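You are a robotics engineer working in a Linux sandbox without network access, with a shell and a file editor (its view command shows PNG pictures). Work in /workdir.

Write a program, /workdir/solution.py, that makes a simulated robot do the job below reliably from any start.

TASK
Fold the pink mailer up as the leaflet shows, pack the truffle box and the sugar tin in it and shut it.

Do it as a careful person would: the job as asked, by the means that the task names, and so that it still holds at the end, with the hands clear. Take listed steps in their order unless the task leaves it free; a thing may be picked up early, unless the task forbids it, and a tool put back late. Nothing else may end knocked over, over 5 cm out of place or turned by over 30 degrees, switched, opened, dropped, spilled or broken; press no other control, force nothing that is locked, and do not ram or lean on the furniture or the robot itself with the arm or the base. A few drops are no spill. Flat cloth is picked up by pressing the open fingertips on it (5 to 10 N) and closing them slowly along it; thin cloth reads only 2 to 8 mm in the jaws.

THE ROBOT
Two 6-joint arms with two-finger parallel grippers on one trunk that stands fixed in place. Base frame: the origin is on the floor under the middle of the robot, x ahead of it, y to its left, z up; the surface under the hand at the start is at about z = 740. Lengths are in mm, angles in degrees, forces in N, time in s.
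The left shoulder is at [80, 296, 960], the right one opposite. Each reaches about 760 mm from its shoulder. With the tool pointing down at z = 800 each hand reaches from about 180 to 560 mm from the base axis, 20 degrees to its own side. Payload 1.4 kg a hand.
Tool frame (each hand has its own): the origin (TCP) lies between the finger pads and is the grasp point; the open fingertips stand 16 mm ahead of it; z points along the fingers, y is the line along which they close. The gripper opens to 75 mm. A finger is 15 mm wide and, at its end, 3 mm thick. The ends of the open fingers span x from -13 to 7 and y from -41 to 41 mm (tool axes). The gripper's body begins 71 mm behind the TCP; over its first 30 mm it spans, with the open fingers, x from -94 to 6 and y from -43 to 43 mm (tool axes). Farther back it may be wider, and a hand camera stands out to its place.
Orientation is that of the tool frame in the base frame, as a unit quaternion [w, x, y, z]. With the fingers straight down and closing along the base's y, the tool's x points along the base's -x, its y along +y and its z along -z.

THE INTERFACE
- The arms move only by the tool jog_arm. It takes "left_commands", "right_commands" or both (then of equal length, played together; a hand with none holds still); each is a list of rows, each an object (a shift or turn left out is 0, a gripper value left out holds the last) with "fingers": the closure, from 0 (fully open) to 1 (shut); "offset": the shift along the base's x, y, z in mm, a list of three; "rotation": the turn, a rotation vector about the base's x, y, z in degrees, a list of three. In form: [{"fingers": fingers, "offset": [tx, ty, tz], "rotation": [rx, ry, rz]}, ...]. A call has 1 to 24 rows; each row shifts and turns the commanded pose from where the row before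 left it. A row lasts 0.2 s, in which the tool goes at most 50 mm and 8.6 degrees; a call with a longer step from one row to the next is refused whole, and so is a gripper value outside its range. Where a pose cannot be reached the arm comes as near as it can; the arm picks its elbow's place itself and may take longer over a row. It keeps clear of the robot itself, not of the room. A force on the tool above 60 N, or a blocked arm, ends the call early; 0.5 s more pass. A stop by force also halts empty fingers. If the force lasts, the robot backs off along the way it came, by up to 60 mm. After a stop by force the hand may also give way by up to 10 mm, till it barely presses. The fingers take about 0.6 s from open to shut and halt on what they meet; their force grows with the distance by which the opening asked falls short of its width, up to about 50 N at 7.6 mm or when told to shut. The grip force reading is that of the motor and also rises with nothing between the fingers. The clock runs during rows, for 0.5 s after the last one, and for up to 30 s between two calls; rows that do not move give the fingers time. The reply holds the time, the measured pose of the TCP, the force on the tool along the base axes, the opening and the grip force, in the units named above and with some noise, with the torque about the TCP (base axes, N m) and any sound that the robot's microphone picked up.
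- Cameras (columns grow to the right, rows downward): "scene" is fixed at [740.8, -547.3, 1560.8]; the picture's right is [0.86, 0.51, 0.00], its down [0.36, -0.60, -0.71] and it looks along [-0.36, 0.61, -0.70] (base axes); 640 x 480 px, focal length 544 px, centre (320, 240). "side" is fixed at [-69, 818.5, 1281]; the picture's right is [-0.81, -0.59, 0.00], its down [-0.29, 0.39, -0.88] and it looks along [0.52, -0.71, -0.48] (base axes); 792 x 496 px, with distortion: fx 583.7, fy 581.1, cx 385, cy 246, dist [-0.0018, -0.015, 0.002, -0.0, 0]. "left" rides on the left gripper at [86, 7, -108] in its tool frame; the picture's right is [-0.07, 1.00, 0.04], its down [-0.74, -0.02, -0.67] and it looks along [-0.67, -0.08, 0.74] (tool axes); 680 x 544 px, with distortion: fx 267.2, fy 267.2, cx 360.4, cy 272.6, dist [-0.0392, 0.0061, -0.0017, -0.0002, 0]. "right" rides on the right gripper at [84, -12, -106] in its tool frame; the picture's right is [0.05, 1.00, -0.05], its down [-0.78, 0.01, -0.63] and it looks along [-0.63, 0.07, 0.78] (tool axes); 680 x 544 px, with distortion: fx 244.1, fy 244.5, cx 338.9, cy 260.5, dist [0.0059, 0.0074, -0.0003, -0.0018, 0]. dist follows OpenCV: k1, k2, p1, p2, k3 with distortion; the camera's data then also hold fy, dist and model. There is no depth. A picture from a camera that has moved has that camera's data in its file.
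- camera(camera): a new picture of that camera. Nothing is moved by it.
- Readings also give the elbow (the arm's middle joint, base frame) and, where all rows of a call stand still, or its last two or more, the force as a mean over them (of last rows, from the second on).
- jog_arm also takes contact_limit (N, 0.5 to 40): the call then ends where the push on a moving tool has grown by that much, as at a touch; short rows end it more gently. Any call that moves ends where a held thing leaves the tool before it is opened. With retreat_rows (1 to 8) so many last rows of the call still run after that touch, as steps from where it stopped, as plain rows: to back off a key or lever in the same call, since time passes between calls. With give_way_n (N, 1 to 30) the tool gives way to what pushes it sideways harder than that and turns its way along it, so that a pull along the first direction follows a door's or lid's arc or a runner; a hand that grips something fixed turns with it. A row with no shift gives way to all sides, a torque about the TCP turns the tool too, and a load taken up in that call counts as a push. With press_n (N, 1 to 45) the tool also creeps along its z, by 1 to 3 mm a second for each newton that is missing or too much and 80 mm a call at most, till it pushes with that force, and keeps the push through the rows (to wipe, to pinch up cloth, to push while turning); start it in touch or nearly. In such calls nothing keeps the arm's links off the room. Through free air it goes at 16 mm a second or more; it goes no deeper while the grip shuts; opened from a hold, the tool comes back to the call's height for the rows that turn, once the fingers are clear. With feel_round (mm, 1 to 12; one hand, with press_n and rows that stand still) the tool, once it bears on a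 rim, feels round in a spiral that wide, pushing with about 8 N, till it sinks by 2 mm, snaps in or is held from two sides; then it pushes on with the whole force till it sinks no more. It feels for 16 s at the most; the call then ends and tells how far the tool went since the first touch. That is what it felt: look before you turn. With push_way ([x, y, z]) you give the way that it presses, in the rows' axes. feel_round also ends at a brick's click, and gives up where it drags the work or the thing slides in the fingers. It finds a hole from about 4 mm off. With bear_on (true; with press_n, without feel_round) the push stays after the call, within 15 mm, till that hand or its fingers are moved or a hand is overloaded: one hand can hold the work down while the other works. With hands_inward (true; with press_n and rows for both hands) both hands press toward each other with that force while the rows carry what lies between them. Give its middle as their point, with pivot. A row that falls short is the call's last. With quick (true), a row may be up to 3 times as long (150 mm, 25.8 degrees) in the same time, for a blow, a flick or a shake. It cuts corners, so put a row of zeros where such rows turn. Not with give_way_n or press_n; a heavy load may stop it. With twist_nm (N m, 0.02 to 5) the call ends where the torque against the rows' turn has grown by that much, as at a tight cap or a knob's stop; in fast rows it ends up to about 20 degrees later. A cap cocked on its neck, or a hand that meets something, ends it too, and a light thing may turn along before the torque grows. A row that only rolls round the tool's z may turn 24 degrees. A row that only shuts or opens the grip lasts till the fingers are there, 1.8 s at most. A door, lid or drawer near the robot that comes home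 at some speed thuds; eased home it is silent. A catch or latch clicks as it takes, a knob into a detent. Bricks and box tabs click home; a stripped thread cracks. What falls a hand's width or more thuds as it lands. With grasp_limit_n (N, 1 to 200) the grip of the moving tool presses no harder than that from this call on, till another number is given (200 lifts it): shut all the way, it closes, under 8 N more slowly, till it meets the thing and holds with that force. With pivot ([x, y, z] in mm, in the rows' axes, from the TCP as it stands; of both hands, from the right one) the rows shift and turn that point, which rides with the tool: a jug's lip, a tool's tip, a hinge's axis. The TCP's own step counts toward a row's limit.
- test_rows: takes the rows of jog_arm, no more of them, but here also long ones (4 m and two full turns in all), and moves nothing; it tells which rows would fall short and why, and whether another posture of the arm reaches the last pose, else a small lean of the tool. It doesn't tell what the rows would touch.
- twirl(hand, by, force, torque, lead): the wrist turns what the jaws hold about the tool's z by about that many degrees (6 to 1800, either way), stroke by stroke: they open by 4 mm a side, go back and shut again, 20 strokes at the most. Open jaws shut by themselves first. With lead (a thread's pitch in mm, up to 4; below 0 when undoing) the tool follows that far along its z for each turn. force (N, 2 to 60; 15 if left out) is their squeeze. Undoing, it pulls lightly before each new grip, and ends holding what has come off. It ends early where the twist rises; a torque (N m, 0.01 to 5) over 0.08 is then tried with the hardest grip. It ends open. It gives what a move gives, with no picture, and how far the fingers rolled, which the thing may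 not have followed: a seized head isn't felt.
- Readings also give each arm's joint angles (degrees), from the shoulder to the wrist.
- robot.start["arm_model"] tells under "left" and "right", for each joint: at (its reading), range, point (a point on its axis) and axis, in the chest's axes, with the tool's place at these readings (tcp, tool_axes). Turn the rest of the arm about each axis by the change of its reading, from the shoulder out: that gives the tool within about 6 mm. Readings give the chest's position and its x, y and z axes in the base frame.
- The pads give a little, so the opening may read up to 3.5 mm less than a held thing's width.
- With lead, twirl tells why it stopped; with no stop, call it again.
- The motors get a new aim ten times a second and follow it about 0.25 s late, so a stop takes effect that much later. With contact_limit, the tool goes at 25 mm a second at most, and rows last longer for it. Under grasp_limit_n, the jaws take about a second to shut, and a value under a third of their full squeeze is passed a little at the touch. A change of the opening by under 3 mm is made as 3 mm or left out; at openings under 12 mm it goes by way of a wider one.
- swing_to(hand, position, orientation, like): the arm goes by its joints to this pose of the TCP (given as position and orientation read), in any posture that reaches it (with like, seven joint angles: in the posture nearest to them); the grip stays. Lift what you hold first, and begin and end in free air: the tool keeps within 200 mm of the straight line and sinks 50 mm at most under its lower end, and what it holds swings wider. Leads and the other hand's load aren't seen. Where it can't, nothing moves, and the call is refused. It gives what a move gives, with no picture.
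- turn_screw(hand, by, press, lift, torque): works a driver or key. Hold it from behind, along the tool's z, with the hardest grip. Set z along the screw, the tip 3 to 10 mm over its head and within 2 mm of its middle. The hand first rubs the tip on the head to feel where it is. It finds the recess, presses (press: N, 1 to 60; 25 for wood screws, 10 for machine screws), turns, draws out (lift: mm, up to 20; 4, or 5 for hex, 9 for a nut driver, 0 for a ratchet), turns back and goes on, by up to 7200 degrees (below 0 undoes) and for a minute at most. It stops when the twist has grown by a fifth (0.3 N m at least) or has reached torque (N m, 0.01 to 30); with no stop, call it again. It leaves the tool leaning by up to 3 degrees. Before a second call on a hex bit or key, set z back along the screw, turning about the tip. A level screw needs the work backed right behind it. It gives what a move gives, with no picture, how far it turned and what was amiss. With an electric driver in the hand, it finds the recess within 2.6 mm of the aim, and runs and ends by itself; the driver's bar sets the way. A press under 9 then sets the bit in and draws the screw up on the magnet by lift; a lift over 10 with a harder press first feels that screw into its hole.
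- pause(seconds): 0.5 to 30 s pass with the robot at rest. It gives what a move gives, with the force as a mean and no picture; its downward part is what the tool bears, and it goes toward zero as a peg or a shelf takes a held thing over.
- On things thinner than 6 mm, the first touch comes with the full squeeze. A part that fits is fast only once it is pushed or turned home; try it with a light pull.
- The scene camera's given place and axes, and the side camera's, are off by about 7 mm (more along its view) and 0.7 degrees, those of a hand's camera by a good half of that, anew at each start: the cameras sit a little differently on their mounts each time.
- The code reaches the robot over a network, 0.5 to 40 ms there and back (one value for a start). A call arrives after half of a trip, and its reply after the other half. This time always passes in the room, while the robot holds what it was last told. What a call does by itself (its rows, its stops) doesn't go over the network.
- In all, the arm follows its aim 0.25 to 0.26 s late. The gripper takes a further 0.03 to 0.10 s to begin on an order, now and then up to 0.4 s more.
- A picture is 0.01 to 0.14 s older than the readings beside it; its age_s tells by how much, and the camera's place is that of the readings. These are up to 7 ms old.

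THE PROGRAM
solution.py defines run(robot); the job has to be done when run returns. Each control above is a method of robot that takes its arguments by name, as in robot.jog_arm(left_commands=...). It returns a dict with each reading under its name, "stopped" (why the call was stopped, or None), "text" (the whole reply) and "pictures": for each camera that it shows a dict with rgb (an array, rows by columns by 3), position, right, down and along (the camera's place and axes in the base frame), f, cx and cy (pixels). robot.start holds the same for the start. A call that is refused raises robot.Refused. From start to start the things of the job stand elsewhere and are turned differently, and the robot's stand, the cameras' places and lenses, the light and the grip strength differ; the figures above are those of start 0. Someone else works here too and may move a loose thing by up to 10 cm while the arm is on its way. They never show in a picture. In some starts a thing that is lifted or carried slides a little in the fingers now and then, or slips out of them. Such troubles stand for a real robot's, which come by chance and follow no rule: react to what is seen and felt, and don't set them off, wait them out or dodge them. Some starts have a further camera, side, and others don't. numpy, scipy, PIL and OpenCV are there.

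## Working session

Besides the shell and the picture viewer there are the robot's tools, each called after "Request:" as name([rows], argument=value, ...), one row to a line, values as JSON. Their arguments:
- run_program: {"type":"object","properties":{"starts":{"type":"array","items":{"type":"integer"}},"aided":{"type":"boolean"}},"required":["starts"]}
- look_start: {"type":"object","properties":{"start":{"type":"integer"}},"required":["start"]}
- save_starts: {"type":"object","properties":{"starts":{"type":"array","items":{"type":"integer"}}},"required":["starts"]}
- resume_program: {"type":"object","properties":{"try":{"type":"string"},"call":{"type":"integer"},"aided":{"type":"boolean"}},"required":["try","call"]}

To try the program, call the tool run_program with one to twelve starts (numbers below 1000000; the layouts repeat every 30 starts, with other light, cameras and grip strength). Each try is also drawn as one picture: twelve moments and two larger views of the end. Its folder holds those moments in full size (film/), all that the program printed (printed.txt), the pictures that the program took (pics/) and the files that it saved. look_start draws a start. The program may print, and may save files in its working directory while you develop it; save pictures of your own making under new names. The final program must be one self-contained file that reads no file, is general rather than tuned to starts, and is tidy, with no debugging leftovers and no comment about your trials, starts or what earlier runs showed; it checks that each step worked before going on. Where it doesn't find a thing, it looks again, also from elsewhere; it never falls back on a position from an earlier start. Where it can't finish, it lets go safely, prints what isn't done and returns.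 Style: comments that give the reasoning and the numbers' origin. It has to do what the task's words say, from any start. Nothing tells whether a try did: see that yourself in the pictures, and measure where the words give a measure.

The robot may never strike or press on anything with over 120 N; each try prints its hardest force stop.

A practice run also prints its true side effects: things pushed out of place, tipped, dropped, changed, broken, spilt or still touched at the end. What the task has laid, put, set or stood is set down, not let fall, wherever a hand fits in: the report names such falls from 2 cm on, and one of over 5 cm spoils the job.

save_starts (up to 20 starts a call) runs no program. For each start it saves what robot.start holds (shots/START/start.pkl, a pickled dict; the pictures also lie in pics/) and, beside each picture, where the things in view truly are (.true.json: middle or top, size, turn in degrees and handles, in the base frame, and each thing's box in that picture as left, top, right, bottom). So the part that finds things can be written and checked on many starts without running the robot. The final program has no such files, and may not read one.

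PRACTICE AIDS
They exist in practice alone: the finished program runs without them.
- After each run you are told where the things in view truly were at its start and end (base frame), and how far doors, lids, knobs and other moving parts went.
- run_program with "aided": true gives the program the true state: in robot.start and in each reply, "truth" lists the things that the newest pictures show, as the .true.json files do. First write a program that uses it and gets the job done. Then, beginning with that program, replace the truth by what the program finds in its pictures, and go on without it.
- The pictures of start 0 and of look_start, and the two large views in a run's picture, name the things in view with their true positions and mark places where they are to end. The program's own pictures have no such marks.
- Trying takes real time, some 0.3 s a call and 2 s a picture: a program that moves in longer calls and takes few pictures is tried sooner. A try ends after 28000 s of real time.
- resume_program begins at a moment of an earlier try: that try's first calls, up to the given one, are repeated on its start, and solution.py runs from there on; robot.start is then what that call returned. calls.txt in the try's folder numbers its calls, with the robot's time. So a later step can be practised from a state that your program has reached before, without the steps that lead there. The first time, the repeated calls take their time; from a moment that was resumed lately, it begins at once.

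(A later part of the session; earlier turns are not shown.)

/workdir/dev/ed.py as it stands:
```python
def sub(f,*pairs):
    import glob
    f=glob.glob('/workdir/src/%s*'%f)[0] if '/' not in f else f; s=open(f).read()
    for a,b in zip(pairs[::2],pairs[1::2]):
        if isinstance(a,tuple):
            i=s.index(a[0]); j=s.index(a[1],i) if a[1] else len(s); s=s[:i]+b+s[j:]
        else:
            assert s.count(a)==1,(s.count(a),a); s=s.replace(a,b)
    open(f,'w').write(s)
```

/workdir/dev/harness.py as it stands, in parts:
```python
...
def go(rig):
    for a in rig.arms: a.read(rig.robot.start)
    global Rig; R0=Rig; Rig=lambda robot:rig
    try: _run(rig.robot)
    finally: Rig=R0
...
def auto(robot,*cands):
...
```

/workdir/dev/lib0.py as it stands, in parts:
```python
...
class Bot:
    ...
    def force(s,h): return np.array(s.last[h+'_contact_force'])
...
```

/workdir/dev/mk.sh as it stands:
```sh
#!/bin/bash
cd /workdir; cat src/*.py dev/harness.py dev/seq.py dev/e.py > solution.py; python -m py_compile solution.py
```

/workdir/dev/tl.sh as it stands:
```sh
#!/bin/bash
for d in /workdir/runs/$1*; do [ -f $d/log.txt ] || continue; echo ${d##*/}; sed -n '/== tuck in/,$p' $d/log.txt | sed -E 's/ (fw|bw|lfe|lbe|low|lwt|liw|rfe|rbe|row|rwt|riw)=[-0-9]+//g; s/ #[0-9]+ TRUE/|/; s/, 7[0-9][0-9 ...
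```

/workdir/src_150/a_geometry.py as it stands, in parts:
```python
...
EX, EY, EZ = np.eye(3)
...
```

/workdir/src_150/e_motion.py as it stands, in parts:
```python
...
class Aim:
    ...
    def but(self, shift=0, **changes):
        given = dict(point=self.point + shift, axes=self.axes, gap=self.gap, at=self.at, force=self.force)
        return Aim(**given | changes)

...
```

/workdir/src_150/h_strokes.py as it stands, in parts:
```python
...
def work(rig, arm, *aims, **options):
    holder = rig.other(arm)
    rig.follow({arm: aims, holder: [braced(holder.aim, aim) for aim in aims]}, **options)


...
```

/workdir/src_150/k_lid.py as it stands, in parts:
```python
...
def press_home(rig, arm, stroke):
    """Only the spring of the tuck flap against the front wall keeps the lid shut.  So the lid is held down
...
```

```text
truly, at the start (base frame, mm): pink mailer middle [529.0, 84.0, 746.0], turned 108.0 degrees; truffle box middle [642.0, 374.0, 755.0], turned 49.0 degrees; pink mailer inside top [525.0, 83.0, 748.0], turned 108.0 degrees; sugar tin middle [501.0, -196.0, 755.0], turned -176.0 degrees; pink mailer tuck flap middle [272.0, 0.0, 746.0], turned to -0.0 degrees (shut 90.0, open 0.0); pink mailer left lid wing middle [387.0, -75.0, 746.0], turned to 0.0 degrees (shut 90.0, open 0.0); pink mailer lid middle [354.0, 27.0, 746.0], turned to -0.0 degrees (shut 90.0, open 0.0); copper post middle [339.0, 523.0, 776.0], turned -15.0 degrees; copper post middle [302.0, 638.0, 776.0], turned 20.0 degrees; pink mailer right lid wing middle [321.0, 128.0, 746.0], turned to 0.0 degrees (shut 90.0, open 0.0); pink mailer left back ear middle [478.0, -55.0, 746.0], turned to 0.0 degrees (shut 90.0, open 0.0); pink mailer back wall middle [441.0, 55.0, 746.0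], turned to -0.0 degrees (shut 90.0, open 0.0); copper post middle [340.0, 664.0, 776.0], turned -28.0 degrees; pink mailer right back ear middle [406.0, 166.0, 746.0], turned to 0.0 degrees (shut 90.0, open 0.0); copper post middle [358.0, 754.0, 776.0], turned 18.0 degrees; pink mailer left outer wall middle [568.0, -37.0, 746.0], turned to -0.0 degrees (shut 90.0, open 0.0)
truly, at the end (base frame, mm): pink mailer middle [420.0, -5.0, 746.0], turned -93.0 degrees; truffle box middle [453.0, -2.0, 758.0], turned -93.0 degrees; pink mailer inside top [424.0, -5.0, 748.0], turned -93.0 degrees; sugar tin middle [400.0, -18.0, 758.0], turned -171.0 degrees; battery middle [337.0, -403.0, 759.0], turned -69.0 degrees; battery middle [373.0, -390.0, 759.0], turned -69.0 degrees; battery rest middle [355.0, -397.0, 752.0], turned -69.0 degrees; white globe middle [480.0, -351.0, 769.0], turned 45.0 degrees; copper post middle [339.0, 523.0, 776.0], turned -15.0 degrees; white globe middle [521.0, -311.0, 769.0], turned 45.0 degrees; white globe middle [520.0, -392.0, 769.0], turned 45.0 degrees; globe holder middle [520.0, -351.0, 750.0], turned -45.0 degrees; pink mailer right wall top middle [416.0, -95.0, 813.0], turned to 93.3 degrees (shut 90.0, open 0.0); white globe middle [561.0, -352.0, 769.0], turned 45.0 degrees; pink mailer left wall top middle [425.0, 85.0, 813.0], turned to 93.8 degrees (shut 90.0, open 0.0); pink mailer right front ear middle [383.0, -93.0, 779.0], turned to 89.5 degrees (shut 90.0, open 0.0)
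truly, parts that move: pink mailer tuck flap turns from 90 (shut) to 0 (open) degrees: -0 at the start, -0.4 to 114.8 on the way, 88.3 at the end; pink mailer left lid wing turns from 90 (shut) to 0 (open) degrees: 0 at the start, 0 to 172 on the way, 101.8 at the end; pink mailer lid turns from 90 (shut) to 0 (open) degrees: -0 at the start, -24.8 to 91.3 on the way, 91.3 at the end; pink mailer right lid wing turns from 90 (shut) to 0 (open) degrees: 0 at the start, 0 to 172 on the way, 101.7 at the end; pink mailer left back ear turns from 90 (shut) to 0 (open) degrees: 0 at the start, 0 to 156.7 on the way, 89.5 at the end; pink mailer back wall turns from 90 (shut) to 0 (open) degrees: -0 at the start, -1 to 91.1 on the way, 91 at the end; pink mailer right back ear turns from 90 (shut) to 0 (open) degrees: 0 at the start, 0 to 152.9 on the way, 89.5 at the end; pink mailer left outer wall turns from 90 (shut) to 0 (open) degrees: -0 at the start, -0 to 90.5 on the way, 89.6 at the end
The mailer is folded, packed and shut.

start 74: the program ran to its end; ended at 1051 s after 580 calls; force stops 0; side effects: none; picture: runs/151_start74/film.png
truly, at the start (base frame, mm): pink mailer middle [457.0, 47.0, 746.0], turned -65.0 degrees; truffle box middle [415.0, 395.0, 755.0], turned -93.0 degrees; pink mailer inside top [461.0, 49.0, 748.0], turned -65.0 degrees; sugar tin middle [663.0, -290.0, 754.0], turned -116.0 degrees; pink mailer left inner wall middle [374.0, 229.0, 746.0], turned to -0.0 degrees (shut 90.0, open 0.0); pink mailer left wall top middle [389.0, 196.0, 746.0], turned to -0.0 degrees (shut 90.0, open 0.0); pink mailer left outer wall middle [405.0, 163.0, 746.0], turned to -0.0 degrees (shut 90.0, open 0.0); pink mailer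 left front ear middle [326.0, 115.0, 746.0], turned to -0.0 degrees (shut 90.0, open 0.0); pink mailer left back ear middle [492.0, 191.0, 746.0], turned to 0.0 degrees (shut 90.0, open 0.0); battery middle [457.0, -506.0, 759.0], turned -90.0 degrees; pink mailer front wall middle [373.0, 9.0, 746.0], turned to 0.0 degrees (shut 90.0, open 0.0); battery rest middle [476.0, -506.0, 752.0], turned -90.0 degrees; battery middle [496.0, -506.0, 759.0], turned -90.0 degrees; pink mailer back wall middle [542.0, 86.0, 746.0], turned to -0.0 degrees (shut 90.0, open 0.0); pink mailer left lid wing middle [580.0, 221.0, 746.0], turned to 0.0 degrees (shut 90.0, open 0.0); copper post middle [328.0, 472.0, 776.0], turned 14.0 degrees
truly, at the end (base frame, mm): pink mailer middle [420.0, 9.0, 746.0], turned -90.0 degrees; truffle box middle [450.0, 12.0, 758.0], turned -90.0 degrees; copper post middle [328.0, 472.0, 776.0], turned 14.0 degrees; copper post middle [359.0, 549.0, 776.0], turned -2.0 degrees; battery middle [457.0, -506.0, 759.0], turned -90.0 degrees; white globe middle [553.0, -398.0, 769.0], turned 23.0 degrees; pink mailer left wall top middle [420.0, 99.0, 813.0], turned to 93.8 degrees (shut 90.0, open 0.0); battery rest middle [476.0, -506.0, 752.0], turned -90.0 degrees; pink mailer left front ear middle [387.0, 99.0, 779.0], turned to 89.5 degrees (shut 90.0, open 0.0); battery middle [496.0, -506.0, 759.0], turned -90.0 degrees; pink mailer right wall top middle [421.0, -81.0, 813.0], turned to 91.1 degrees (shut 90.0, open 0.0); pink mailer left outer wall middle [420.0, 103.0, 780.0], turned to 89.6 degrees (shut 90.0, open 0.0); pink mailer left inner wall middle [420.0, 95.0, 780.0], turned to 85.5 degrees (shut 90.0, open 0.0); pink mailer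 left lid wing middle [421.0, 87.0, 786.0], turned to 100.3 degrees (shut 90.0, open 0.0); pink mailer right outer wall middle [421.0, -85.0, 780.0], turned to 89.6 degrees (shut 90.0, open 0.0); white globe middle [576.0, -451.0, 769.0], turned 23.0 degrees
truly, parts that move: pink mailer left inner wall turns from 90 (shut) to 0 (open) degrees: -0 at the start, -0 to 123.3 on the way, 85.5 at the end; pink mailer left wall top turns from 90 (shut) to 0 (open) degrees: -0 at the start, -0 to 95.3 on the way, 93.8 at the end; pink mailer left outer wall turns from 90 (shut) to 0 (open) degrees: -0 at the start, -0 to 90.5 on the way, 89.6 at the end; pink mailer left front ear turns from 90 (shut) to 0 (open) degrees: -0 at the start, -75.6 to 151.5 on the way, 89.5 at the end; pink mailer left back ear turns from 90 (shut) to 0 (open) degrees: 0 at the start, 0 to 169.2 on the way, 89.5 at the end; pink mailer front wall turns from 90 (shut) to 0 (open) degrees: 0 at the start, 0 to 160.4 on the way, 89.3 at the end; pink mailer back wall turns from 90 (shut) to 0 (open) degrees: -0 at the start, -0.4 to 91.1 on the way, 90.8 at the end; pink mailer left lid wing turns from 90 (shut) to 0 (open) degrees: 0 at the start, 0 to 169.4 on the way, 100.3 at the end
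The mailer is folded, packed and shut.

start 102: the program ran to its end; ended at 1044 s after 589 calls; force stops 0; side effects: none; picture: runs/151_start102/film.png
truly, at the start (base frame, mm): pink mailer middle [448.0, 84.0, 736.0], turned -155.0 degrees; truffle box middle [331.0, 350.0, 745.0], turned -98.0 degrees; pink mailer inside top [450.0, 80.0, 737.0], turned -155.0 degrees; sugar tin middle [456.0, -245.0, 744.0], turned -103.0 degrees; battery middle [386.0, -522.0, 749.0], turned -63.0 degrees; battery middle [421.0, -505.0, 749.0], turned -63.0 degrees; battery rest middle [403.0, -513.0, 742.0], turned -63.0 degrees; pink mailer front wall middle [409.0, 168.0, 736.0], turned to 0.0 degrees (shut 90.0, open 0.0); pink mailer right front ear middle [304.0, 118.0, 736.0], turned to -0.0 degrees (shut 90.0, open 0.0); white globe middle [510.0, -556.0, 759.0], turned 0.0 degrees; pink mailer right outer wall middle [333.0, 31.0, 736.0], turned to -0.0 degrees (shut 90.0, open 0.0); white globe middle [509.0, -613.0, 759.0], turned 0.0 degrees; pink mailer left front ear middle [516.0, 215.0, 736.0], turned to -0.0 degrees (shut 90.0, open 0.0); pink mailer right wall top middle [299.0, 16.0, 736.0], turned to -0.0 degrees (shut 90.0, open 0.0); white globe middle [567.0, -556.0, 759.0], turned 0.0 degrees; globe holder middle [538.0, -585.0, 740.0], turned -90.0 degrees
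truly, at the end (base frame, mm): pink mailer middle [421.0, -1.0, 736.0], turned -92.0 degrees; truffle box middle [455.0, -1.0, 748.0], turned 88.0 degrees; pink mailer inside top [425.0, -1.0, 737.0], turned -92.0 degrees; sugar tin middle [402.0, -13.0, 747.0], turned -102.0 degrees; copper post middle [355.0, 447.0, 765.0], turned -23.0 degrees; copper post middle [321.0, 496.0, 765.0], turned 4.0 degrees; copper post middle [337.0, 543.0, 765.0], turned -21.0 degrees; battery middle [421.0, -505.0, 749.0], turned -63.0 degrees; battery middle [386.0, -522.0, 749.0], turned -63.0 degrees; battery rest middle [403.0, -513.0, 742.0], turned -63.0 degrees; pink mailer right wall top middle [418.0, -91.0, 803.0], turned to 93.6 degrees (shut 90.0, open 0.0); pink mailer left wall top middle [424.0, 90.0, 803.0], turned to 93.5 degrees (shut 90.0, open 0.0); pink mailer left front ear middle [391.0, 91.0, 768.0], turned to 89.5 degrees (shut 90.0, open 0.0); pink mailer right front ear middle [385.0, -90.0, 768.0], turned to 89.5 degrees (shut 90.0, open 0.0); pink mailer right outer wall middle [418.0, -94.0, 770.0], turned to 89.6 degrees (shut 90.0, open 0.0); pink mailer left outer wall middle [424.0, 93.0, 770.0], turned to 89.6 degrees (shut 90.0, open 0.0)
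truly, parts that move: pink mailer front wall turns from 90 (shut) to 0 (open) degrees: 0 at the start, 0 to 160.6 on the way, 89.4 at the end; pink mailer right front ear turns from 90 (shut) to 0 (open) degrees: -0 at the start, -76.4 to 149.5 on the way, 89.5 at the end; pink mailer right outer wall turns from 90 (shut) to 0 (open) degrees: -0 at the start, -0 to 90.5 on the way, 89.6 at the end; pink mailer left front ear turns from 90 (shut) to 0 (open) degrees: -0 at the start, -76.4 to 149.9 on the way, 89.5 at the end; pink mailer right wall top turns from 90 (shut) to 0 (open) degrees: -0 at the start, -0 to 94.9 on the way, 93.6 at the end; pink mailer right lid wing turns from 90 (shut) to 0 (open) degrees: 0 at the start, 0 to 168.8 on the way, 99.8 at the end; pink mailer left outer wall turns from 90 (shut) to 0 (open) degrees: -0 at the start, -0 to 90.5 on the way, 89.6 at the end; pink mailer left wall top turns from 90 (shut) to 0 (open) degrees: -0 at the start, -0 to 94.9 on the way, 93.5 at the end
The mailer is folded, packed and shut.

start 111: the program ran to its end; ended at 1013 s after 579 calls; force stops 0; side effects: none; picture: runs/151_start111/film.png
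truly, at the start (base frame, mm): pink mailer middle [382.0, 38.0, 747.0], turned -86.0 degrees; truffle box middle [544.0, 301.0, 755.0], turned 23.0 degrees; pink mailer inside top [386.0, 38.0, 748.0], turned -86.0 degrees; sugar tin middle [346.0, -356.0, 754.0], turned 160.0 degrees; copper post middle [259.0, 445.0, 776.0], turned 49.0 degrees; copper post middle [250.0, 502.0, 776.0], turned -23.0 degrees; copper post middle [292.0, 380.0, 776.0], turned -50.0 degrees; pink mailer right front ear middle [300.0, -85.0, 747.0], turned to -0.0 degrees (shut 90.0, open 0.0); pink mailer right outer wall middle [391.0, -89.0, 747.0], turned to -0.0 degrees (shut 90.0, open 0.0); pink mailer right wall top middle [394.0, -126.0, 747.0], turned to 0.0 degrees (shut 90.0, open 0.0); copper post middle [254.0, 605.0, 776.0], turned -49.0 degrees; pink mailer right inner wall middle [397.0, -162.0, 747.0], turned to 0.0 degrees (shut 90.0, open 0.0); pink mailer front wall middle [290.0, 31.0, 747.0], turned to 0.0 degrees (shut 90.0, open 0.0); pink mailer right back ear middle [481.0, -71.0, 747.0], turned to 0.0 degrees (shut 90.0, open 0.0); pink mailer back wall middle [474.0, 45.0, 747.0], turned to -0.0 degrees (shut 90.0, open 0.0); napkin holder middle [477.0, 493.0, 760.0], turned -79.0 degrees
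truly, at the end (base frame, mm): pink mailer middle [421.0, -4.0, 746.0], turned -92.0 degrees; truffle box middle [457.0, 1.0, 758.0], turned -92.0 degrees; pink mailer inside top [425.0, -5.0, 748.0], turned -92.0 degrees; sugar tin middle [404.0, -18.0, 757.0], turned 169.0 degrees; copper post middle [292.0, 380.0, 776.0], turned -50.0 degrees; copper post middle [259.0, 445.0, 776.0], turned 49.0 degrees; copper post middle [250.0, 502.0, 776.0], turned -23.0 degrees; napkin holder middle [477.0, 493.0, 760.0], turned -79.0 degrees; pink mailer right wall top middle [419.0, -95.0, 813.0], turned to 90.8 degrees (shut 90.0, open 0.0); pink mailer left wall top middle [424.0, 86.0, 813.0], turned to 93.8 degrees (shut 90.0, open 0.0); pink mailer right front ear middle [386.0, -94.0, 779.0], turned to 89.5 degrees (shut 90.0, open 0.0); pink mailer right outer wall middle [419.0, -98.0, 780.0], turned to 89.6 degrees (shut 90.0, open 0.0); pink mailer left front ear middle [391.0, 87.0, 779.0], turned to 89.5 degrees (shut 90.0, open 0.0); pink mailer right inner wall middle [419.0, -91.0, 780.0], turned to 88.5 degrees (shut 90.0, open 0.0); pink mailer right lid wing middle [420.0, -83.0, 787.0], turned to 98.9 degrees (shut 90.0, open 0.0); pink mailer left outer wall middle [424.0, 89.0, 780.0], turned to 89.6 degrees (shut 90.0, open 0.0)
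truly, parts that move: pink mailer right front ear turns from 90 (shut) to 0 (open) degrees: -0 at the start, -74 to 150.3 on the way, 89.5 at the end; pink mailer right outer wall turns from 90 (shut) to 0 (open) degrees: -0 at the start, -0.1 to 90.5 on the way, 89.6 at the end; pink mailer right wall top turns from 90 (shut) to 0 (open) degrees: 0 at the start, 0 to 94.9 on the way, 90.8 at the end; pink mailer right inner wall turns from 90 (shut) to 0 (open) degrees: 0 at the start, 0 to 124 on the way, 88.5 at the end; pink mailer front wall turns from 90 (shut) to 0 (open) degrees: 0 at the start, 0 to 159.9 on the way, 89.4 at the end; pink mailer right back ear turns from 90 (shut) to 0 (open) degrees: 0 at the start, 0 to 159.5 on the way, 89.5 at the end; pink mailer back wall turns from 90 (shut) to 0 (open) degrees: -0 at the start, -0.8 to 91.1 on the way, 90.8 at the end; pink mailer left inner wall turns from 90 (shut) to 0 (open) degrees: -0 at the start, -0 to 125.4 on the way, 85.6 at the end
The mailer is folded, packed and shut.

start 135: the program ran to its end; ended at 1074 s after 582 calls; force stops 0; side effects: none; picture: runs/151_start135/film.png
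truly, at the start (base frame, mm): pink mailer middle [480.0, 181.0, 743.0], turned -86.0 degrees; truffle box middle [711.0, 404.0, 754.0], turned 108.0 degrees; pink mailer inside top [484.0, 181.0, 745.0], turned -86.0 degrees; sugar tin middle [470.0, -187.0, 752.0], turned 55.0 degrees; copper post middle [340.0, 665.0, 773.0], turned 10.0 degrees; battery middle [501.0, -301.0, 757.0], turned -65.0 degrees; copper post middle [406.0, 609.0, 773.0], turned 27.0 degrees; battery rest middle [519.0, -292.0, 750.0], turned -65.0 degrees; battery middle [538.0, -283.0, 757.0], turned -65.0 degrees; copper post middle [372.0, 705.0, 773.0], turned 27.0 degrees; pink mailer left front ear middle [381.0, 291.0, 743.0], turned to -0.0 degrees (shut 90.0, open 0.0); pink mailer left inner wall middle [466.0, 381.0, 743.0], turned to -0.0 degrees (shut 90.0, open 0.0); copper post middle [348.0, 807.0, 773.0], turned 39.0 degrees; pink mailer left wall top middle [469.0, 344.0, 743.0], turned to -0.0 degrees (shut 90.0, open 0.0); white globe middle [642.0, -272.0, 768.0], turned 32.0 degrees; pink mailer left outer wall middle [471.0, 308.0, 743.0], turned to -0.0 degrees (shut 90.0, open 0.0)
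truly, at the end (base frame, mm): pink mailer middle [453.0, 4.0, 743.0], turned -91.0 degrees; truffle box middle [485.0, 16.0, 757.0], turned -91.0 degrees; pink mailer inside top [457.0, 4.0, 745.0], turned -91.0 degrees; sugar tin middle [434.0, -12.0, 755.0], turned 44.0 degrees; battery middle [501.0, -301.0, 757.0], turned -65.0 degrees; battery rest middle [519.0, -292.0, 750.0], turned -65.0 degrees; battery middle [538.0, -283.0, 757.0], turned -65.0 degrees; pink mailer left wall top middle [454.0, 94.0, 810.0], turned to 93.8 degrees (shut 90.0, open 0.0); pink mailer left front ear middle [421.0, 95.0, 776.0], turned to 89.5 degrees (shut 90.0, open 0.0); pink mailer right wall top middle [452.0, -86.0, 810.0], turned to 93.1 degrees (shut 90.0, open 0.0); pink mailer right front ear middle [419.0, -86.0, 776.0], turned to 89.5 degrees (shut 90.0, open 0.0); pink mailer left outer wall middle [454.0, 98.0, 777.0], turned to 89.6 degrees (shut 90.0, open 0.0); pink mailer left inner wall middle [454.0, 90.0, 777.0], turned to 85.5 degrees (shut 90.0, open 0.0); pink mailer right outer wall middle [452.0, -89.0, 777.0], turned to 89.6 degrees (shut 90.0, open 0.0); pink mailer left lid wing middle [455.0, 82.0, 784.0], turned to 99.9 degrees (shut 90.0, open 0.0); copper post middle [406.0, 609.0, 773.0], turned 27.0 degrees
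truly, parts that move: pink mailer left front ear turns from 90 (shut) to 0 (open) degrees: -0 at the start, -74.5 to 149.5 on the way, 89.5 at the end; pink mailer left inner wall turns from 90 (shut) to 0 (open) degrees: -0 at the start, -0 to 120.9 on the way, 85.5 at the end; pink mailer left wall top turns from 90 (shut) to 0 (open) degrees: -0 at the start, -0.1 to 94.9 on the way, 93.8 at the end; pink mailer left outer wall turns from 90 (shut) to 0 (open) degrees: -0 at the start, -0 to 90.4 on the way, 89.6 at the end; pink mailer front wall turns from 90 (shut) to 0 (open) degrees: 0 at the start, 0 to 160 on the way, 89.4 at the end; pink mailer left back ear turns from 90 (shut) to 0 (open) degrees: 0 at the start, 0 to 157.8 on the way, 89.5 at the end; pink mailer back wall turns from 90 (shut) to 0 (open) degrees: -0 at the start, -0 to 91.1 on the way, 90.8 at the end; pink mailer right front ear turns from 90 (shut) to 0 (open) degrees: -0 at the start, -74.5 to 149.6 on the way, 89.5 at the end
The mailer is folded, packed and shut.

start 108: the program ran to its end; ended at 1110 s after 623 calls; force stops 0; side effects: none; picture: runs/151_start108/film.png
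truly, at the start (base frame, mm): pink mailer middle [423.0, 152.0, 734.0], turned -113.0 degrees; truffle box middle [445.0, 438.0, 744.0], turned -24.0 degrees; pink mailer inside top [427.0, 151.0, 735.0], turned -113.0 degrees; sugar tin middle [534.0, -251.0, 742.0], turned -46.0 degrees; battery middle [385.0, -430.0, 747.0], turned -102.0 degrees; battery middle [346.0, -422.0, 747.0], turned -102.0 degrees; battery rest middle [365.0, -426.0, 740.0], turned -102.0 degrees; white globe middle [465.0, -387.0, 757.0], turned 47.0 degrees; copper post middle [230.0, 535.0, 763.0], turned 36.0 degrees; white globe middle [507.0, -427.0, 757.0], turned 47.0 degrees; copper post middle [257.0, 469.0, 763.0], turned 24.0 degrees; white globe middle [505.0, -345.0, 757.0], turned 47.0 degrees; globe holder middle [506.0, -386.0, 738.0], turned -43.0 degrees; copper post middle [206.0, 622.0, 763.0], turned -13.0 degrees; white globe middle [547.0, -385.0, 757.0], turned 47.0 degrees; copper post middle [283.0, 673.0, 763.0], turned 12.0 degrees
truly, at the end (base frame, mm): pink mailer middle [407.0, 6.0, 734.0], turned -92.0 degrees; truffle box middle [440.0, 2.0, 747.0], turned -95.0 degrees; pink mailer inside top [411.0, 6.0, 735.0], turned -92.0 degrees; sugar tin middle [392.0, -6.0, 745.0], turned -102.0 degrees; battery middle [346.0, -422.0, 747.0], turned -102.0 degrees; battery middle [385.0, -430.0, 747.0], turned -102.0 degrees; battery rest middle [365.0, -426.0, 740.0], turned -102.0 degrees; white globe middle [465.0, -387.0, 757.0], turned 47.0 degrees; copper post middle [257.0, 469.0, 763.0], turned 24.0 degrees; white globe middle [505.0, -345.0, 757.0], turned 47.0 degrees; white globe middle [507.0, -427.0, 757.0], turned 47.0 degrees; globe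 holder middle [506.0, -386.0, 738.0], turned -43.0 degrees; copper post middle [230.0, 535.0, 763.0], turned 36.0 degrees; white globe middle [547.0, -385.0, 757.0], turned 47.0 degrees; pink mailer left wall top middle [410.0, 97.0, 801.0], turned to 93.7 degrees (shut 90.0, open 0.0); pink mailer right wall top middle [405.0, -84.0, 801.0], turned to 93.3 degrees (shut 90.0, open 0.0)
truly, parts that move: pink mailer left front ear turns from 90 (shut) to 0 (open) degrees: -0 at the start, -78.2 to 149.6 on the way, 89.5 at the end; pink mailer front wall turns from 90 (shut) to 0 (open) degrees: 0 at the start, 0 to 161.2 on the way, 89.4 at the end; pink mailer left outer wall turns from 90 (shut) to 0 (open) degrees: -0 at the start, -1.3 to 90.5 on the way, 89.6 at the end; pink mailer left wall top turns from 90 (shut) to 0 (open) degrees: -0 at the start, -0 to 94.9 on the way, 93.7 at the end; pink mailer left inner wall turns from 90 (shut) to 0 (open) degrees: -0 at the start, -0 to 128.1 on the way, 85.6 at the end; pink mailer back wall turns from 90 (shut) to 0 (open) degrees: -0 at the start, -0 to 91.2 on the way, 90.9 at the end; pink mailer right outer wall turns from 90 (shut) to 0 (open) degrees: -0 at the start, -0 to 90.6 on the way, 89.6 at the end; pink mailer right front ear turns from 90 (shut) to 0 (open) degrees: -0 at the start, -78.2 to 150.1 on the way, 89.5 at the end
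not done: tuck in the lid l=57 tf=57
The mailer is folded, packed and shut.
```

```bash
cd /workdir/runs; for r in 151_*; do echo "$r $(grep -c TROUBLE $r/log.txt) $(grep '^==.* [1-9]$' $r/log.txt | tr '\n' ' ') $(grep TRUE $r/log.txt | tail -1 | grep -o ' \(l\|tf\|llw\|rlw\)=[0-9]*' | tr -d '\n')"; done; ../dev/tl.sh 151_start87 | cut -c1-170 | head -60
```

```text
151_start102 0   l=92 tf=88 llw=101 rlw=100
151_start108 0 == tuck in the lid 1   l=91 tf=88 llw=101 rlw=102
151_start111 0   l=92 tf=88 llw=102 rlw=99
151_start135 1   l=92 tf=88 llw=100 rlw=98
151_start71 0   l=91 tf=88 llw=102 rlw=102
151_start73 1   l=92 tf=88 llw=102 rlw=100
151_start74 0   l=92 tf=88 llw=100 rlw=97
151_start77 0   l=92 tf=88 llw=102 rlw=100
151_start79 0   l=92 tf=88 llw=100 rlw=101
151_start82 0   l=92 tf=88 llw=102 rlw=101
151_start85 0   l=92 tf=88 llw=101 rlw=99
151_start87 0 == tuck in the lid 1   l=92 tf=88 llw=102 rlw=101
151_start87
== tuck in the lid 0
 room 3 set_up
 ('above', '3 l l f(-1,14); 3 l llw f(-1,14)') [-88. -33.] [8.7 0. -5. ]
#579 look rl [429.3 -1.2] -91.6
 #580 near l [-89.3 -33.3 76.1] err [-1.3 -0.3 -1.1] push [-0.1 -0.2 1. ] w 29.7
 #581 hold l [-85.8 -32.2 68.3] err [0.9 0.5 -1.7] push [-1.2 -0.2 -1.3] w 29.7
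 #582 hold l [-83.1 -31.4 69.2] err [3.6 1.3 -0.8] push [-0.8 1.5 -17.4] w 29.7
 #583 r [40.9 31.5 205.1] err [0.9 -2.1 0.4] push [-0.5 0.4 -0. ] w 54.2 | [429, -1] -92 l=-8 tf=72 llw=102 rlw=101
 #585 r [40.3 25.7 184.1] err [0.3 -1.6 -2.5] push [-0.1 0.3 -1. ] w 57.0 | [429, -1] -92 l=-8 tf=96 llw=102 rlw=101
 #587 r [40.4 29.7 168.2] err [0.4 0.7 0.7] push [-0.7 1.8 -3.2] w 53.2 | [429, -1] -92 l=-8 tf=115 llw=102 rlw=101
 #589 r [40.3 29.5 168.2] err [0.3 0.5 0.7] push [-0.7 1.6 -3.1] w 53.2 | [429, -1] -92 l=-8 tf=115 llw=102 rlw=101
 #591 r [37.8 15.5 164.6] err [-2.2 3. 3.7] push [-1. 0.6 -3.9] w 42.3 | [429, -1] -92 tf=115 llw=102 rlw=101
 #593 r [38. -6.6 154.4] err [-2. -3.8 2.8] push [-0.9 -0.5 -4.9] w 42.7 | [429, -1] -92 l=13 tf=113 llw=102 rlw=101
 #595 r [37.8 -16.6 144.1] err [-2.2 -0.3 4.3] push [-0.9 -0.3 -6.4] w 45.8 | [429, -1] -92 l=20 tf=115 llw=102 rlw=101
 #597 r [38.5 -28.1 128.6] err [-1.5 -0.6 2.6] push [-0.8 -0.4 -7.4] w 56.3 | [429, -1] -92 l=29 tf=115 llw=102 rlw=101
 #599 r [38.7 -38.8 109.8] err [-1.3 -2.5 -0.6] push [-0.5 0.2 -7.3] w 59.5 | [429, -1] -92 l=43 tf=115 llw=102 rlw=101
 #601 r [39.5 -45.9 68.5] err [-0.5 -0.3 1.5] push [-2.3 4.1 -10. ] w 57.4 | [429, -1] -92 l=68 tf=115 llw=102 rlw=101
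 #603 r [39.7 -45.8 68.1] err [-0.3 -0.2 1.1] push [-2.5 4.3 -10.4] w 57.4 | [429, -1] -92 l=68 tf=115 llw=102 rlw=101
 #608 r [38.3 -46.5 68.2] err [-1.7 -0.9 1.3] push [-2.2 1.4 -6.6] w 57.4 | [429, -1] -92 l=68 tf=115 llw=102 rlw=101
 #610 r [39.2 -1.8 70.8] err [-0.8 -2.8 3.1] push [-3.1 3.4 -9.9] w 74.5 | [424, -4] -94 l=86 tf=54 llw=102 rlw=101
 #613 r [38.4 -2.3 68.5] err [-1.6 -3.3 0.8] push [-2.2 2.3 -20.7] w 74.9 | [424, -4] -94 l=87 tf=44 llw=102 rlw=101
#620 look lr [428.9 2.4] -92.8 l=57(+3) tf=58(-2)
felt 0.09 69.5 | [430, 1] -93 l=55 tf=60 llw=102 rlw=101
== tuck in the lid 1
 room 3 set_up
 ('above', '3 l l f(-1,14); 3 l llw f(-1,14)') [-88. -33.] [8.7 0. -5. ]
#625 look rl [428.8 2.6] -93.1
 #626 near l [-89.4 -31.7 76.6] err [-1.4 1.3 -0.6] push [-1. -1.3 1.5] w 32.2
 #627 hold l [-86.2 -34.1 68.2] err [0.4 0.3 -1.8] push [-1.4 -0.6 -1.1] w 32.2
 #628 hold l [-82.9 -34.7 68.5] err [3.8 -0.4 -1.5] push [-1.8 1. -16.4] w 32.2
 #629 r [7.3 -78.7 110.5] err [-2.7 -0. -0.8] push [0.4 -0.1 0.6] w 60.9 | [429, 2] -93 l=55 tf=61 llw=102 rlw=101
 #631 r [8.3 -64.9 93.9] err [-1.7 -0.3 -0.6] push [0.6 1.3 -0. ] w 67.2 | [429, 2] -93 l=55 tf=87 llw=102 rlw=101
 #633 r [8.8 -34.2 102.5] err [-1.2 7. 4.9] push [0.4 2.2 -0.3] w 67.2 | [429, 2] -93 l=46 tf=115 llw=102 rlw=101
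 #635 r [8.6 -34.8 101.5] err [-1.4 6.4 3.9] push [0. 2. -1.1] w 67.2 | [429, 2] -93 l=47 tf=115 llw=102 rlw=101
 #637 r [8. -41.7 71.6] err [-2. 3.9 4.6] push [-0.9 2.1 -2.8] w 60.5 | [430, 2] -93 l=65 tf=113 llw=102 rlw=101
 #639 r [7.9 -42.1 70.8] err [-2.1 3.5 3.8] push [-0.8 1.7 -3. ] w 59.8 | [430, 2] -93 l=65 tf=114 llw=102 rlw=101
 #644 r [6.9 -43.7 70.4] err [-3.1 1.9 3.5] push [-1.1 0.4 -2.3] w 59.8 | [431, 2] -93 l=65 tf=113 llw=102 rlw=101
 #646 r [13.4 -6.9 66.6] err [3.4 -7.9 -1. ] push [-2.6 2.9 -8.7] w 74.2 | [418, -4] -93 l=92 tf=88 llw=102 rlw=101
 #649 r [12.6 -9.3 62.5] err [2.6 -10.3 -5.2] push [-1.4 1.5 -22. ] w 74.5 | [418, -4] -93 l=92 tf=88 llw=102 rlw=101
#656 look lr [418.3 -1.8] -93.6 l=91(-0) tf=90(+2)
felt 0.88 93.0 | [419, -3] -94 l=92 tf=88 llw=102 rlw=101
```

```bash
cd /workdir/src; cat k_lid.py
```

```text
# ------------------------------------------------------------------------------------------------
# The lid.
# ------------------------------------------------------------------------------------------------

LID_PARTS = ["lid", "tuck flap", "front wall"]
PRESS_RADIUS = 58  # so far from its hinge a fingertip presses the lid, while the other one hangs outside
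TUCKED = 116  # the tuck flap's fold on its way in; under 105 degrees its end would land on the front wall


def flap_grip(mailer, name, across, hand, gap, off=0, force=(0, 0, 0)):
    """A stage with the jaws astride a flap, or drawn back by `off`.  `hand` gives the tool's x and z in the flap."""
    axes = mailer.frame(name)[:3, :3] @ np.c_[hand[0], np.cross(hand[1], hand[0]), hand[1]]
    point = mailer.point(*PANEL[name].spot(42, across) + HALF_CARD * EZ, on=name)
    return Aim(point - off * axes[:, 2], axes, gap, force=force), mailer


def wing_stroke(mailer, name, slant, turn):
    """Takes an upright wing by its faces and twists it round its crease by `turn`, which spares the lid's
    own crease.  From there the outer fingertip pushes it nearly flat.  It then rests at about 98 degrees,
    far enough in to stop the tuck flap from being folded too far."""
    panel = PANEL[name]
    hand = panel.away * cos(slant) - EY * sin(slant), -EY * cos(slant) - panel.away * sin(slant)

    def gripping(angle, gap, off=0):
        return flap_grip(mailer.folded({name: angle}), name, 185, hand, gap, off)

    def pushing(angle, share):
        state, axes = mailer.folded({name: angle}), gripping(turn, 0)[0].axes
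        force = state.way(0, 0, share * crease_torque(mailer, name, angle) / 46, on=name)
        return Aim(state.point(*panel.spot(46, 185), on=name), axes, 24, TIP + 12 * np.cross(*hand)[2] * EY, force), state

    first = min(mailer.angles[name], turn)
    return [gripping(first, 36, 45), gripping(first, 36), *(gripping(angle, 0) for angle in steps(first, turn, 7)),
            *(pushing(angle, 1) for angle in steps(turn, 169, 7)), *(pushing(angle, 0) for angle in steps(169, 98, 10)),
            gripping(98, 30), gripping(98, 30, 48)]


def crease_wing(rig, arm):
    name = f"{arm.side} lid wing"
    plans = (partial(wing_stroke, name=name, slant=slant, turn=turn) for slant in (56, 50, 62) for turn in (88, 78))
    start, astride, *aims = set_up(rig, arm, plans, [name], front_holds)
    pushing = [k for k, aim in enumerate(aims) if aim.force.any()]
    rig.move(arm, start, astride, speed=15)
    rig.move(arm, aims[0], rest=3)
    work(rig, arm, *aims[:pushing[0]])
    work(rig, arm, aims[pushing[0]], speed=12)
    drive(rig, arm, aims[pushing[0]:pushing[-1] + 1], 1, 6, 3, speed=12)
    rig.robot.pause(seconds=6)
    show(rig, arm); truth(rig, arm.side)
    work(rig, arm, *aims[pushing[-1] + 1:])
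    finish_stroke(rig, arm, {"lid": 0, name: 98})


def tuck_stroke(mailer, sign, across, slant, turn):
    """Takes the tuck flap by its faces and twists it to 112 degrees; at 115 it would meet the wings.  The hand
    can only dip by `turn`, so the lid is leant back for the rest, and brought upright again afterward."""
    hand = sign * EX * sin(slant) - EY * cos(slant), -sign * EX * cos(slant) - EY * sin(slant)

    def stage(lid, fold, gap=0, off=0, push=0):
        state = mailer.folded({"lid": lid, "tuck flap": fold})
        return flap_grip(state, "tuck flap", across * sign, hand, gap, off, state.way(0, 0, push, on="lid"))

    lid, fold = mailer.angles["lid"], mailer.angles["tuck flap"]
    # Each of the two creases takes about 1.5 N at the lid's far end.
    return [stage(lid, fold, 36, 45), stage(lid, fold, 36), stage(lid, fold),
            *(stage(*angles, push=-1) for angles in steps((lid, fold), (-4, turn + 4), 7)[1:]),
            *(stage(turn - angle, angle, push=-3) for angle in steps(turn + 10, 112, 7)),
            *(stage(*angles) for angles in steps((turn - 100, 100), (5, 64), 10)), stage(0, 64, 30), stage(0, 64, 30, 44)]


def crease_tuck(rig, arm):
    plans = (partial(tuck_stroke, sign=arm.sign, across=across, slant=slant, turn=turn)
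             for turn in (80, 74) for slant in (38, 33, 43) for across in (10, 20))
    start, astride, *aims = set_up(rig, arm, plans, ["tuck flap"], front_holds)
    deepest = max(k for k, aim in enumerate(aims) if aim.force.any())
    rig.move(arm, start, astride, speed=15)
    rig.move(arm, aims[0], rest=3)
    drive(rig, arm, aims[:deepest + 1], 1, 3, 2, speed=12)
    rig.robot.pause(seconds=6)
    show(rig, arm); truth(rig, arm.side)
    work(rig, arm, *aims[deepest + 1:], speed=15)
    finish_stroke(rig, arm, {"lid": 0, "tuck flap": 64})


def lid_press(mailer, sign, across, lean, angle, slant, gap, force):
    """A stage with the rear fingertip on the lid, while the tuck flap slides down the front wall."""
    hand, lid = tool_axes(90 - 90 * sign, (lean * sign, 0)), PANEL["lid"]
    state = mailer.folded({"lid": angle, "tuck flap": np.interp(angle, (67, 90), (106, 90))})
    return Aim(state.point(*lid.spot(PRESS_RADIUS, across * sign), on="lid"), mailer.axes @ rot_x(slant) @ hand,
               gap, (6, hand[1, 1] * gap / 2, 16), state.way(0, 0, force, on="lid")), state


def pressing_stroke(mailer, sign, across, lean):
    stage, first = partial(lid_press, mailer, sign, across, lean, slant=6, gap=OPEN), min(mailer.angles["lid"], 85)
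    stages = [stage(angle, force=5) for angle in steps(first, 91, 4)]
    (touching, _), (shut, state) = stages[0], stages[-1]
    return [(touching.slack(40 * EZ), mailer), (touching.slack(), mailer), *stages, (shut.slack(), state), (shut.slack(70 * EZ), state)]


def closing_strokes(mailer, sign, across, lean):
    """The jaws straddle the corner between lid and tuck flap.  First the front fingertip folds the flap.  Then both
    swing the lid over until the flap is 15 mm inside.  Last the front one comes out, while the rear one pushes on."""
    hand, lid, tuck = tool_axes(90 - 90 * sign, (lean * sign, 0)), PANEL["lid"], PANEL["tuck flap"]
    first, loose = mailer.angles["lid"], min(mailer.angles[tuck.name], 100)

    def straddling(angle, fold, slant, off_lid):
        state = mailer.folded({"lid": angle, tuck.name: fold})
        gap = min((45 * sin(fold) + 2 + off_lid) / cos(angle - slant), OPEN)
        on_flap, lever = np.interp(fold, (loose, TUCKED), (0, 3.4)), lid.length + 45 * cos(fold) - gap * sin(angle - slant)
        on_lid = (crease_torque(mailer, "lid", angle) - on_flap * (45 + lid.length * cos(fold))) / lever * (angle > first)
        force = state.way(0, 0, on_flap, on=tuck.name) + state.way(0, 0, on_lid, on="lid")
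        return Aim(state.point(*tuck.spot(45, across * sign), on=tuck.name), mailer.axes @ rot_x(slant) @ hand,
                   gap, (6, -hand[1, 1] * gap / 2, 16), force), state

    def folding(fold):
        # If the lid is half shut already, the fingertip lifts it a little, so that the flap clears the front wall.
        angle = np.interp(fold, (85, TUCKED), (first, upright))
        return straddling(angle, fold, max(angle - 35, 0), 10)

    def swinging(angle):
        # From 36 degrees on the hand turns with the lid, so that its fingertips need not slide.
        return straddling(angle, TUCKED, max(angle - 45, -angle / 4), 0)

    press, upright = partial(lid_press, mailer, sign, across, lean), min(first, 50)
    return ([(folding(loose)[0].slack(25 * EZ), mailer), *map(folding, np.interp(range(7), (0, 4), (loose, TUCKED))),
             *map(swinging, steps(upright, 67, 5)[1:])],
            [press(68, 14, 60, 5), press(70, 6, 60, 5), *pressing_stroke(mailer.folded({"lid": 72}), sign, across, lean)[2:]])


def lid_plan(rig, arm, stroke, stages_of=list):
    plans = (partial(stroke, sign=arm.sign, across=across, lean=lean) for lean in (30, 38, 46, 22) for across in (10, 25, 40))
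    return choose(plans, lambda plan: (rig.room(arm, aim, None, state, LID_PARTS) for aim, state in stages_of(plan(rig.mailer))), 3)


def press_home(rig, arm, stroke):
    """Only the spring of the tuck flap against the front wall keeps the lid shut.  So the lid is held down
    until its own crease has slackened as far as it will, which takes some 15 s."""
    *aims, slack, clear = (aim for aim, _ in stroke)
    rig.move(arm, *aims, speed=10)
    show(rig, arm); truth(rig, "right")
    if arm.point[2] > slack.point[2] + 30:
        raise Trouble("the lid does not go down")
    # The flap wedges against the front wall on its last millimetres.
    rig.move(arm, slack.but(force=-(17 + 3 * rig.attempt) * EZ), speed=10)
    rig.robot.pause(seconds=20)
    show(rig, arm); truth(rig, "right")
    rig.move(arm, aims[-1], slack, clear, speed=10)
    rig.mailer = stroke[-1][1]
    inspect(rig, ["lid", "tuck flap"])


def tuck_in(rig, arm):
    """The other hand holds the tray at a front corner, where the wing comes last, until the flap is inside."""
    plan = lid_plan(rig, arm, closing_strokes, itertools.chain.from_iterable)
    aims = set_up(rig, arm, [lambda mailer: plan(mailer)[0]], LID_PARTS, partial(rim_holds, rows=(-33,), gap=32))
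    closing, pressing = plan(rig.mailer)
    # The last 25 degrees are taken in one go: at a halt the flap could get loose just above the wall.
    track(rig, arm, [*np.array_split(aims[:-5], len(aims) // 2 - 2), aims[-5:], aims[-1:]])
    if arm.point[2] > aims[-1].point[2] + 12:
        raise Trouble("the tuck flap does not go in")
    # Any push to the side would slide the tray once it is free.
    work(rig, arm, aims[-1].but(force=aims[-1].force * EZ))
    rig.mailer = closing[-1][1]
    let_go(rig, rig.other(arm))
    rig.park(rig.other(arm))
    show(rig, arm); truth(rig, arm.side)
    press_home(rig, arm, pressing)


def press_lid(rig, arm):
    plan = lid_plan(rig, arm, pressing_stroke)
    rig.bring({arm: plan(rig.mailer)[0][0]})
    look(rig, *rig.arms)
    press_home(rig, arm, plan(rig.mailer))
```

```bash
cd /workdir/runs; for r in 151_* 142_*; do echo -n "$r "; ../dev/tl.sh $r | awk '/== tuck in the lid 1/{exit} {print}' | grep -B1 -m1 "w 7[3-5]" | cut -c7-130 | sed 's/llw.*//; s/err \[[^]]*\]//' | tr '\n' ' '; echo; done; grep ftf 151_start87/cks.txt 151_start108/cks.txt; grep -h TROUBLE 151_start135/log.txt 151_start73/log.txt
```

```text
151_start102 r [24.6 -43.6 72. ]  push [-2.9 1.4 -8.2] w 54.8 | [429, 2] -90 l=64 tf=115  r [25.7 -7.3 65.8]  push [-2. 2.8 -8.1] w 74.4 | [420, -1] -92 l=92 tf=88  
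151_start108 r [10.5 -44.6 69.3]  push [-2.1 0.7 -7.2] w 58.9 | [411, 7] -92 1 l=67 tf=115  r [8.8 1.1 72.2]  push [-2.1 1.9 -8.7] w 74.6 | [409, 7] -92 l=85 tf=60  
151_start111 r [11.7 -47.5 62.1]  push [1.8 -1.9 -0.2] w 58.3 | [426, -4] -91 l=73 tf=115  r [11.5 -2.2 66.4]  push [-0.5 0.5 -5.5] w 74.9 | [421, -5] -92 l=91 tf=88  
151_start135 r [11.2 -45.1 67.2]  push [1.7 -2. -1.8] w 61.2 | [462, 2] -90 l=64 tf=115  r [13. -4.9 66.8]  push [-1. 1. -5.9] w 74.9 | [452, 3] -91 l=91 tf=88  
151_start71 r [10. -45.9 66.9]  push [-1.7 0.9 -5.9] w 59.1 | [420, -5] -93 l=66 tf=115  r [7.3 2.3 68. ]  push [-0.8 0.9 -5.8] w 74.5 | [420, -5] -93 l=88 tf=91  
151_start73 r [9.2 -48.3 62.1]  push [2. -1.6 -0.2] w 59.1 | [415, -1] -91 l=72 tf=114  r [16.5 -9.7 65.9]  push [-2.6 2.7 -9.2] w 74.3 | [414, -2] -91 l=92 tf=88  
151_start74 r [8.1 -42.9 66.1]  push [0.9 -1.5 -1.6] w 60.5 | [429, 7] -89 l=70 tf=107  r [6.3 -0.7 67.2]  push [0.2 0.3 -4.8] w 74.9 | [420, 8] -90 l=91 tf=88  
151_start77 r [9.3 -45.8 62.2]  push [-0.6 -0.5 -1.3] w 60.5 | [431, -2] -89 l=74 tf=112  r [6.1 0.9 67. ]  push [-1.5 1.7 -6. ] w 74.5 | [424, 0] -89 l=92 tf=88  
151_start79 d in row 3 (right hand): the held thing left the tool; the commanded pose is now the measured one [0.5, 0.4, -0.4] [-0.1, 0. r [30.7 -10.2 66. ]  push [-1.1 1.8 -7. ] w 74.9 | [418, -11] -92 l=92 tf=88  
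151_start82 r [7.7 -42. 67.8]  push [-2.6 0.7 -6.7] w 57.4 | [417, 4] -91 l=67 tf=115  r [6.6 -0.2 66.8]  push [-1.8 2.1 -7.3] w 74.8 | [411, 3] -92 l=91 tf=88  
151_start85 r [9.4 -46.9 62.3]  push [1. -1.4 -0.9] w 59.0 | [418, 1] -92 l=72 tf=113  r [5.2 -1.1 67.1]  push [0.1 0.3 -4.7] w 74.9 | [412, 5] -93 l=91 tf=88  
151_start87 r [38.3 -46.5 68.2]  push [-2.2 1.4 -6.6] w 57.4 | [429, -1] -92 l=68 tf=115  r [39.2 -1.8 70.8]  push [-3.1 3.4 -9.9] w 74.5 | [424, -4] -94 l=86 tf=54  
142_start60 r [12.5 -50.3 61.6]  push [1.3 -1.2 -1.2] w 60.2 | [424, 0] -89 l=73 tf=109  r [14.3 -7.9 65.9]  push [-1.6 1.7 -7.1] w 74.7 | [415, -4] -91 l=92 tf=88  
142_start65 r [11.5 -48.8 62.5]  push [0.4 -0.5 -2.7] w 60.0 | [428, -8] -93 l=73 tf=113  r [11.2 -0.8 66.7]  push [-0.5 0.8 -5.9] w 74.9 | [424, -9] -93 l=91 tf=88  
142_start66 d in row 4 (right hand): the held thing left the tool; the commanded pose is now the measured one [0.0, -0.7, 0.0] [-0.2, 0. r [15.5 -8.3 67.4]  push [-1.5 1.4 -7.6] w 74.8 | [420, -7] -91 l=91 tf=88  
142_start67 r [41.3 -47.8 64.6]  push [1. -1.1 -2.4] w 60.3 | [429, -2] -91 l=69 tf=114  r [46. -8.4 66.6]  push [-1.6 2.2 -7.7] w 75.0 | [417, -9] -93 l=92 tf=88  
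142_start69 r [10.7 -49.9 62.6]  push [0.4 -0.2 -2.7] w 60.1 | [419, 0] -90 l=73 tf=110  r [7.9 -1. 66.4]  push [0. 0.7 -5.1] w 75.0 | [416, -1] -90 l=92 tf=88  
142_start70 r [7.7 -43.7 67. ]  push [-1.8 1.9 -7.3] w 57.7 | [435, 5] -88 l=71 tf=109  r [9.5 -2.2 66.8]  push [-3.4 4.7 -11.7] w 74.7 | [424, 2] -89 l=92 tf=88  
142_start91 r [12.3 -49.4 67. ]  push [-0.6 0.3 -5.1] w 60.0 | [428, 0] -91 l=68 tf=113  r [12.4 -8.6 67. ]  push [-1.7 2.4 -7.7] w 74.5 | [419, -2] -91 l=92 tf=88  
142_start93 r [6.7 -39.5 66. ]  push [-0.4 0.8 -5.2] w 60.1 | [442, -3] -91 l=71 tf=108  r [9. 1.1 67. ]  push [-2.7 3.9 -10.1] w 74.2 | [431, -7] -92 l=92 tf=88  
142_start94 r [25.8 -47.5 62.3]  push [0.5 -0.7 -2. ] w 60.2 | [427, -8] -90 l=76 tf=108  r [25.2 -2. 67.2]  push [-1.1 1.8 -6.6] w 74.9 | [422, -9] -92 l=91 tf=88  
142_start98 
151_start87/cks.txt:ftf 574 988
151_start108/cks.txt:ftf 536 951
TROUBLE the hands find no room run do_job act pack pick_up choose
TROUBLE the hands find no room run do_job settle set_aside pick_up choose
```

```bash
cd /workdir/dev; cat > p.py <<'E'
from ed import sub
sub('k_',
'''    # Any push to the side would slide the tray once it is free.
    work(rig, arm, aims[-1].but(force=aims[-1].force * EZ))
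''','''    # Any push to the side would slide the tray once it is free.  What stiff joints took in downward push is kept.
    extra = min(arm.aim.force[2] - aims[-1].force[2], 0) * EZ
    work(rig, arm, aims[-1].but(force=aims[-1].force * EZ + extra))
''',
'    press_home(rig, arm, pressing)\n','    press_home(rig, arm, [(aim.but(force=aim.force + extra * aim.force.any()), state) for aim, state in pressing])\n')
E
python p.py; cat > e.py <<'E'
def main(robot):
    global UNTIL; UNTIL='til'
    go(auto(robot,'151:ftf'))
E
./mk.sh
```

```text
(no output)
```

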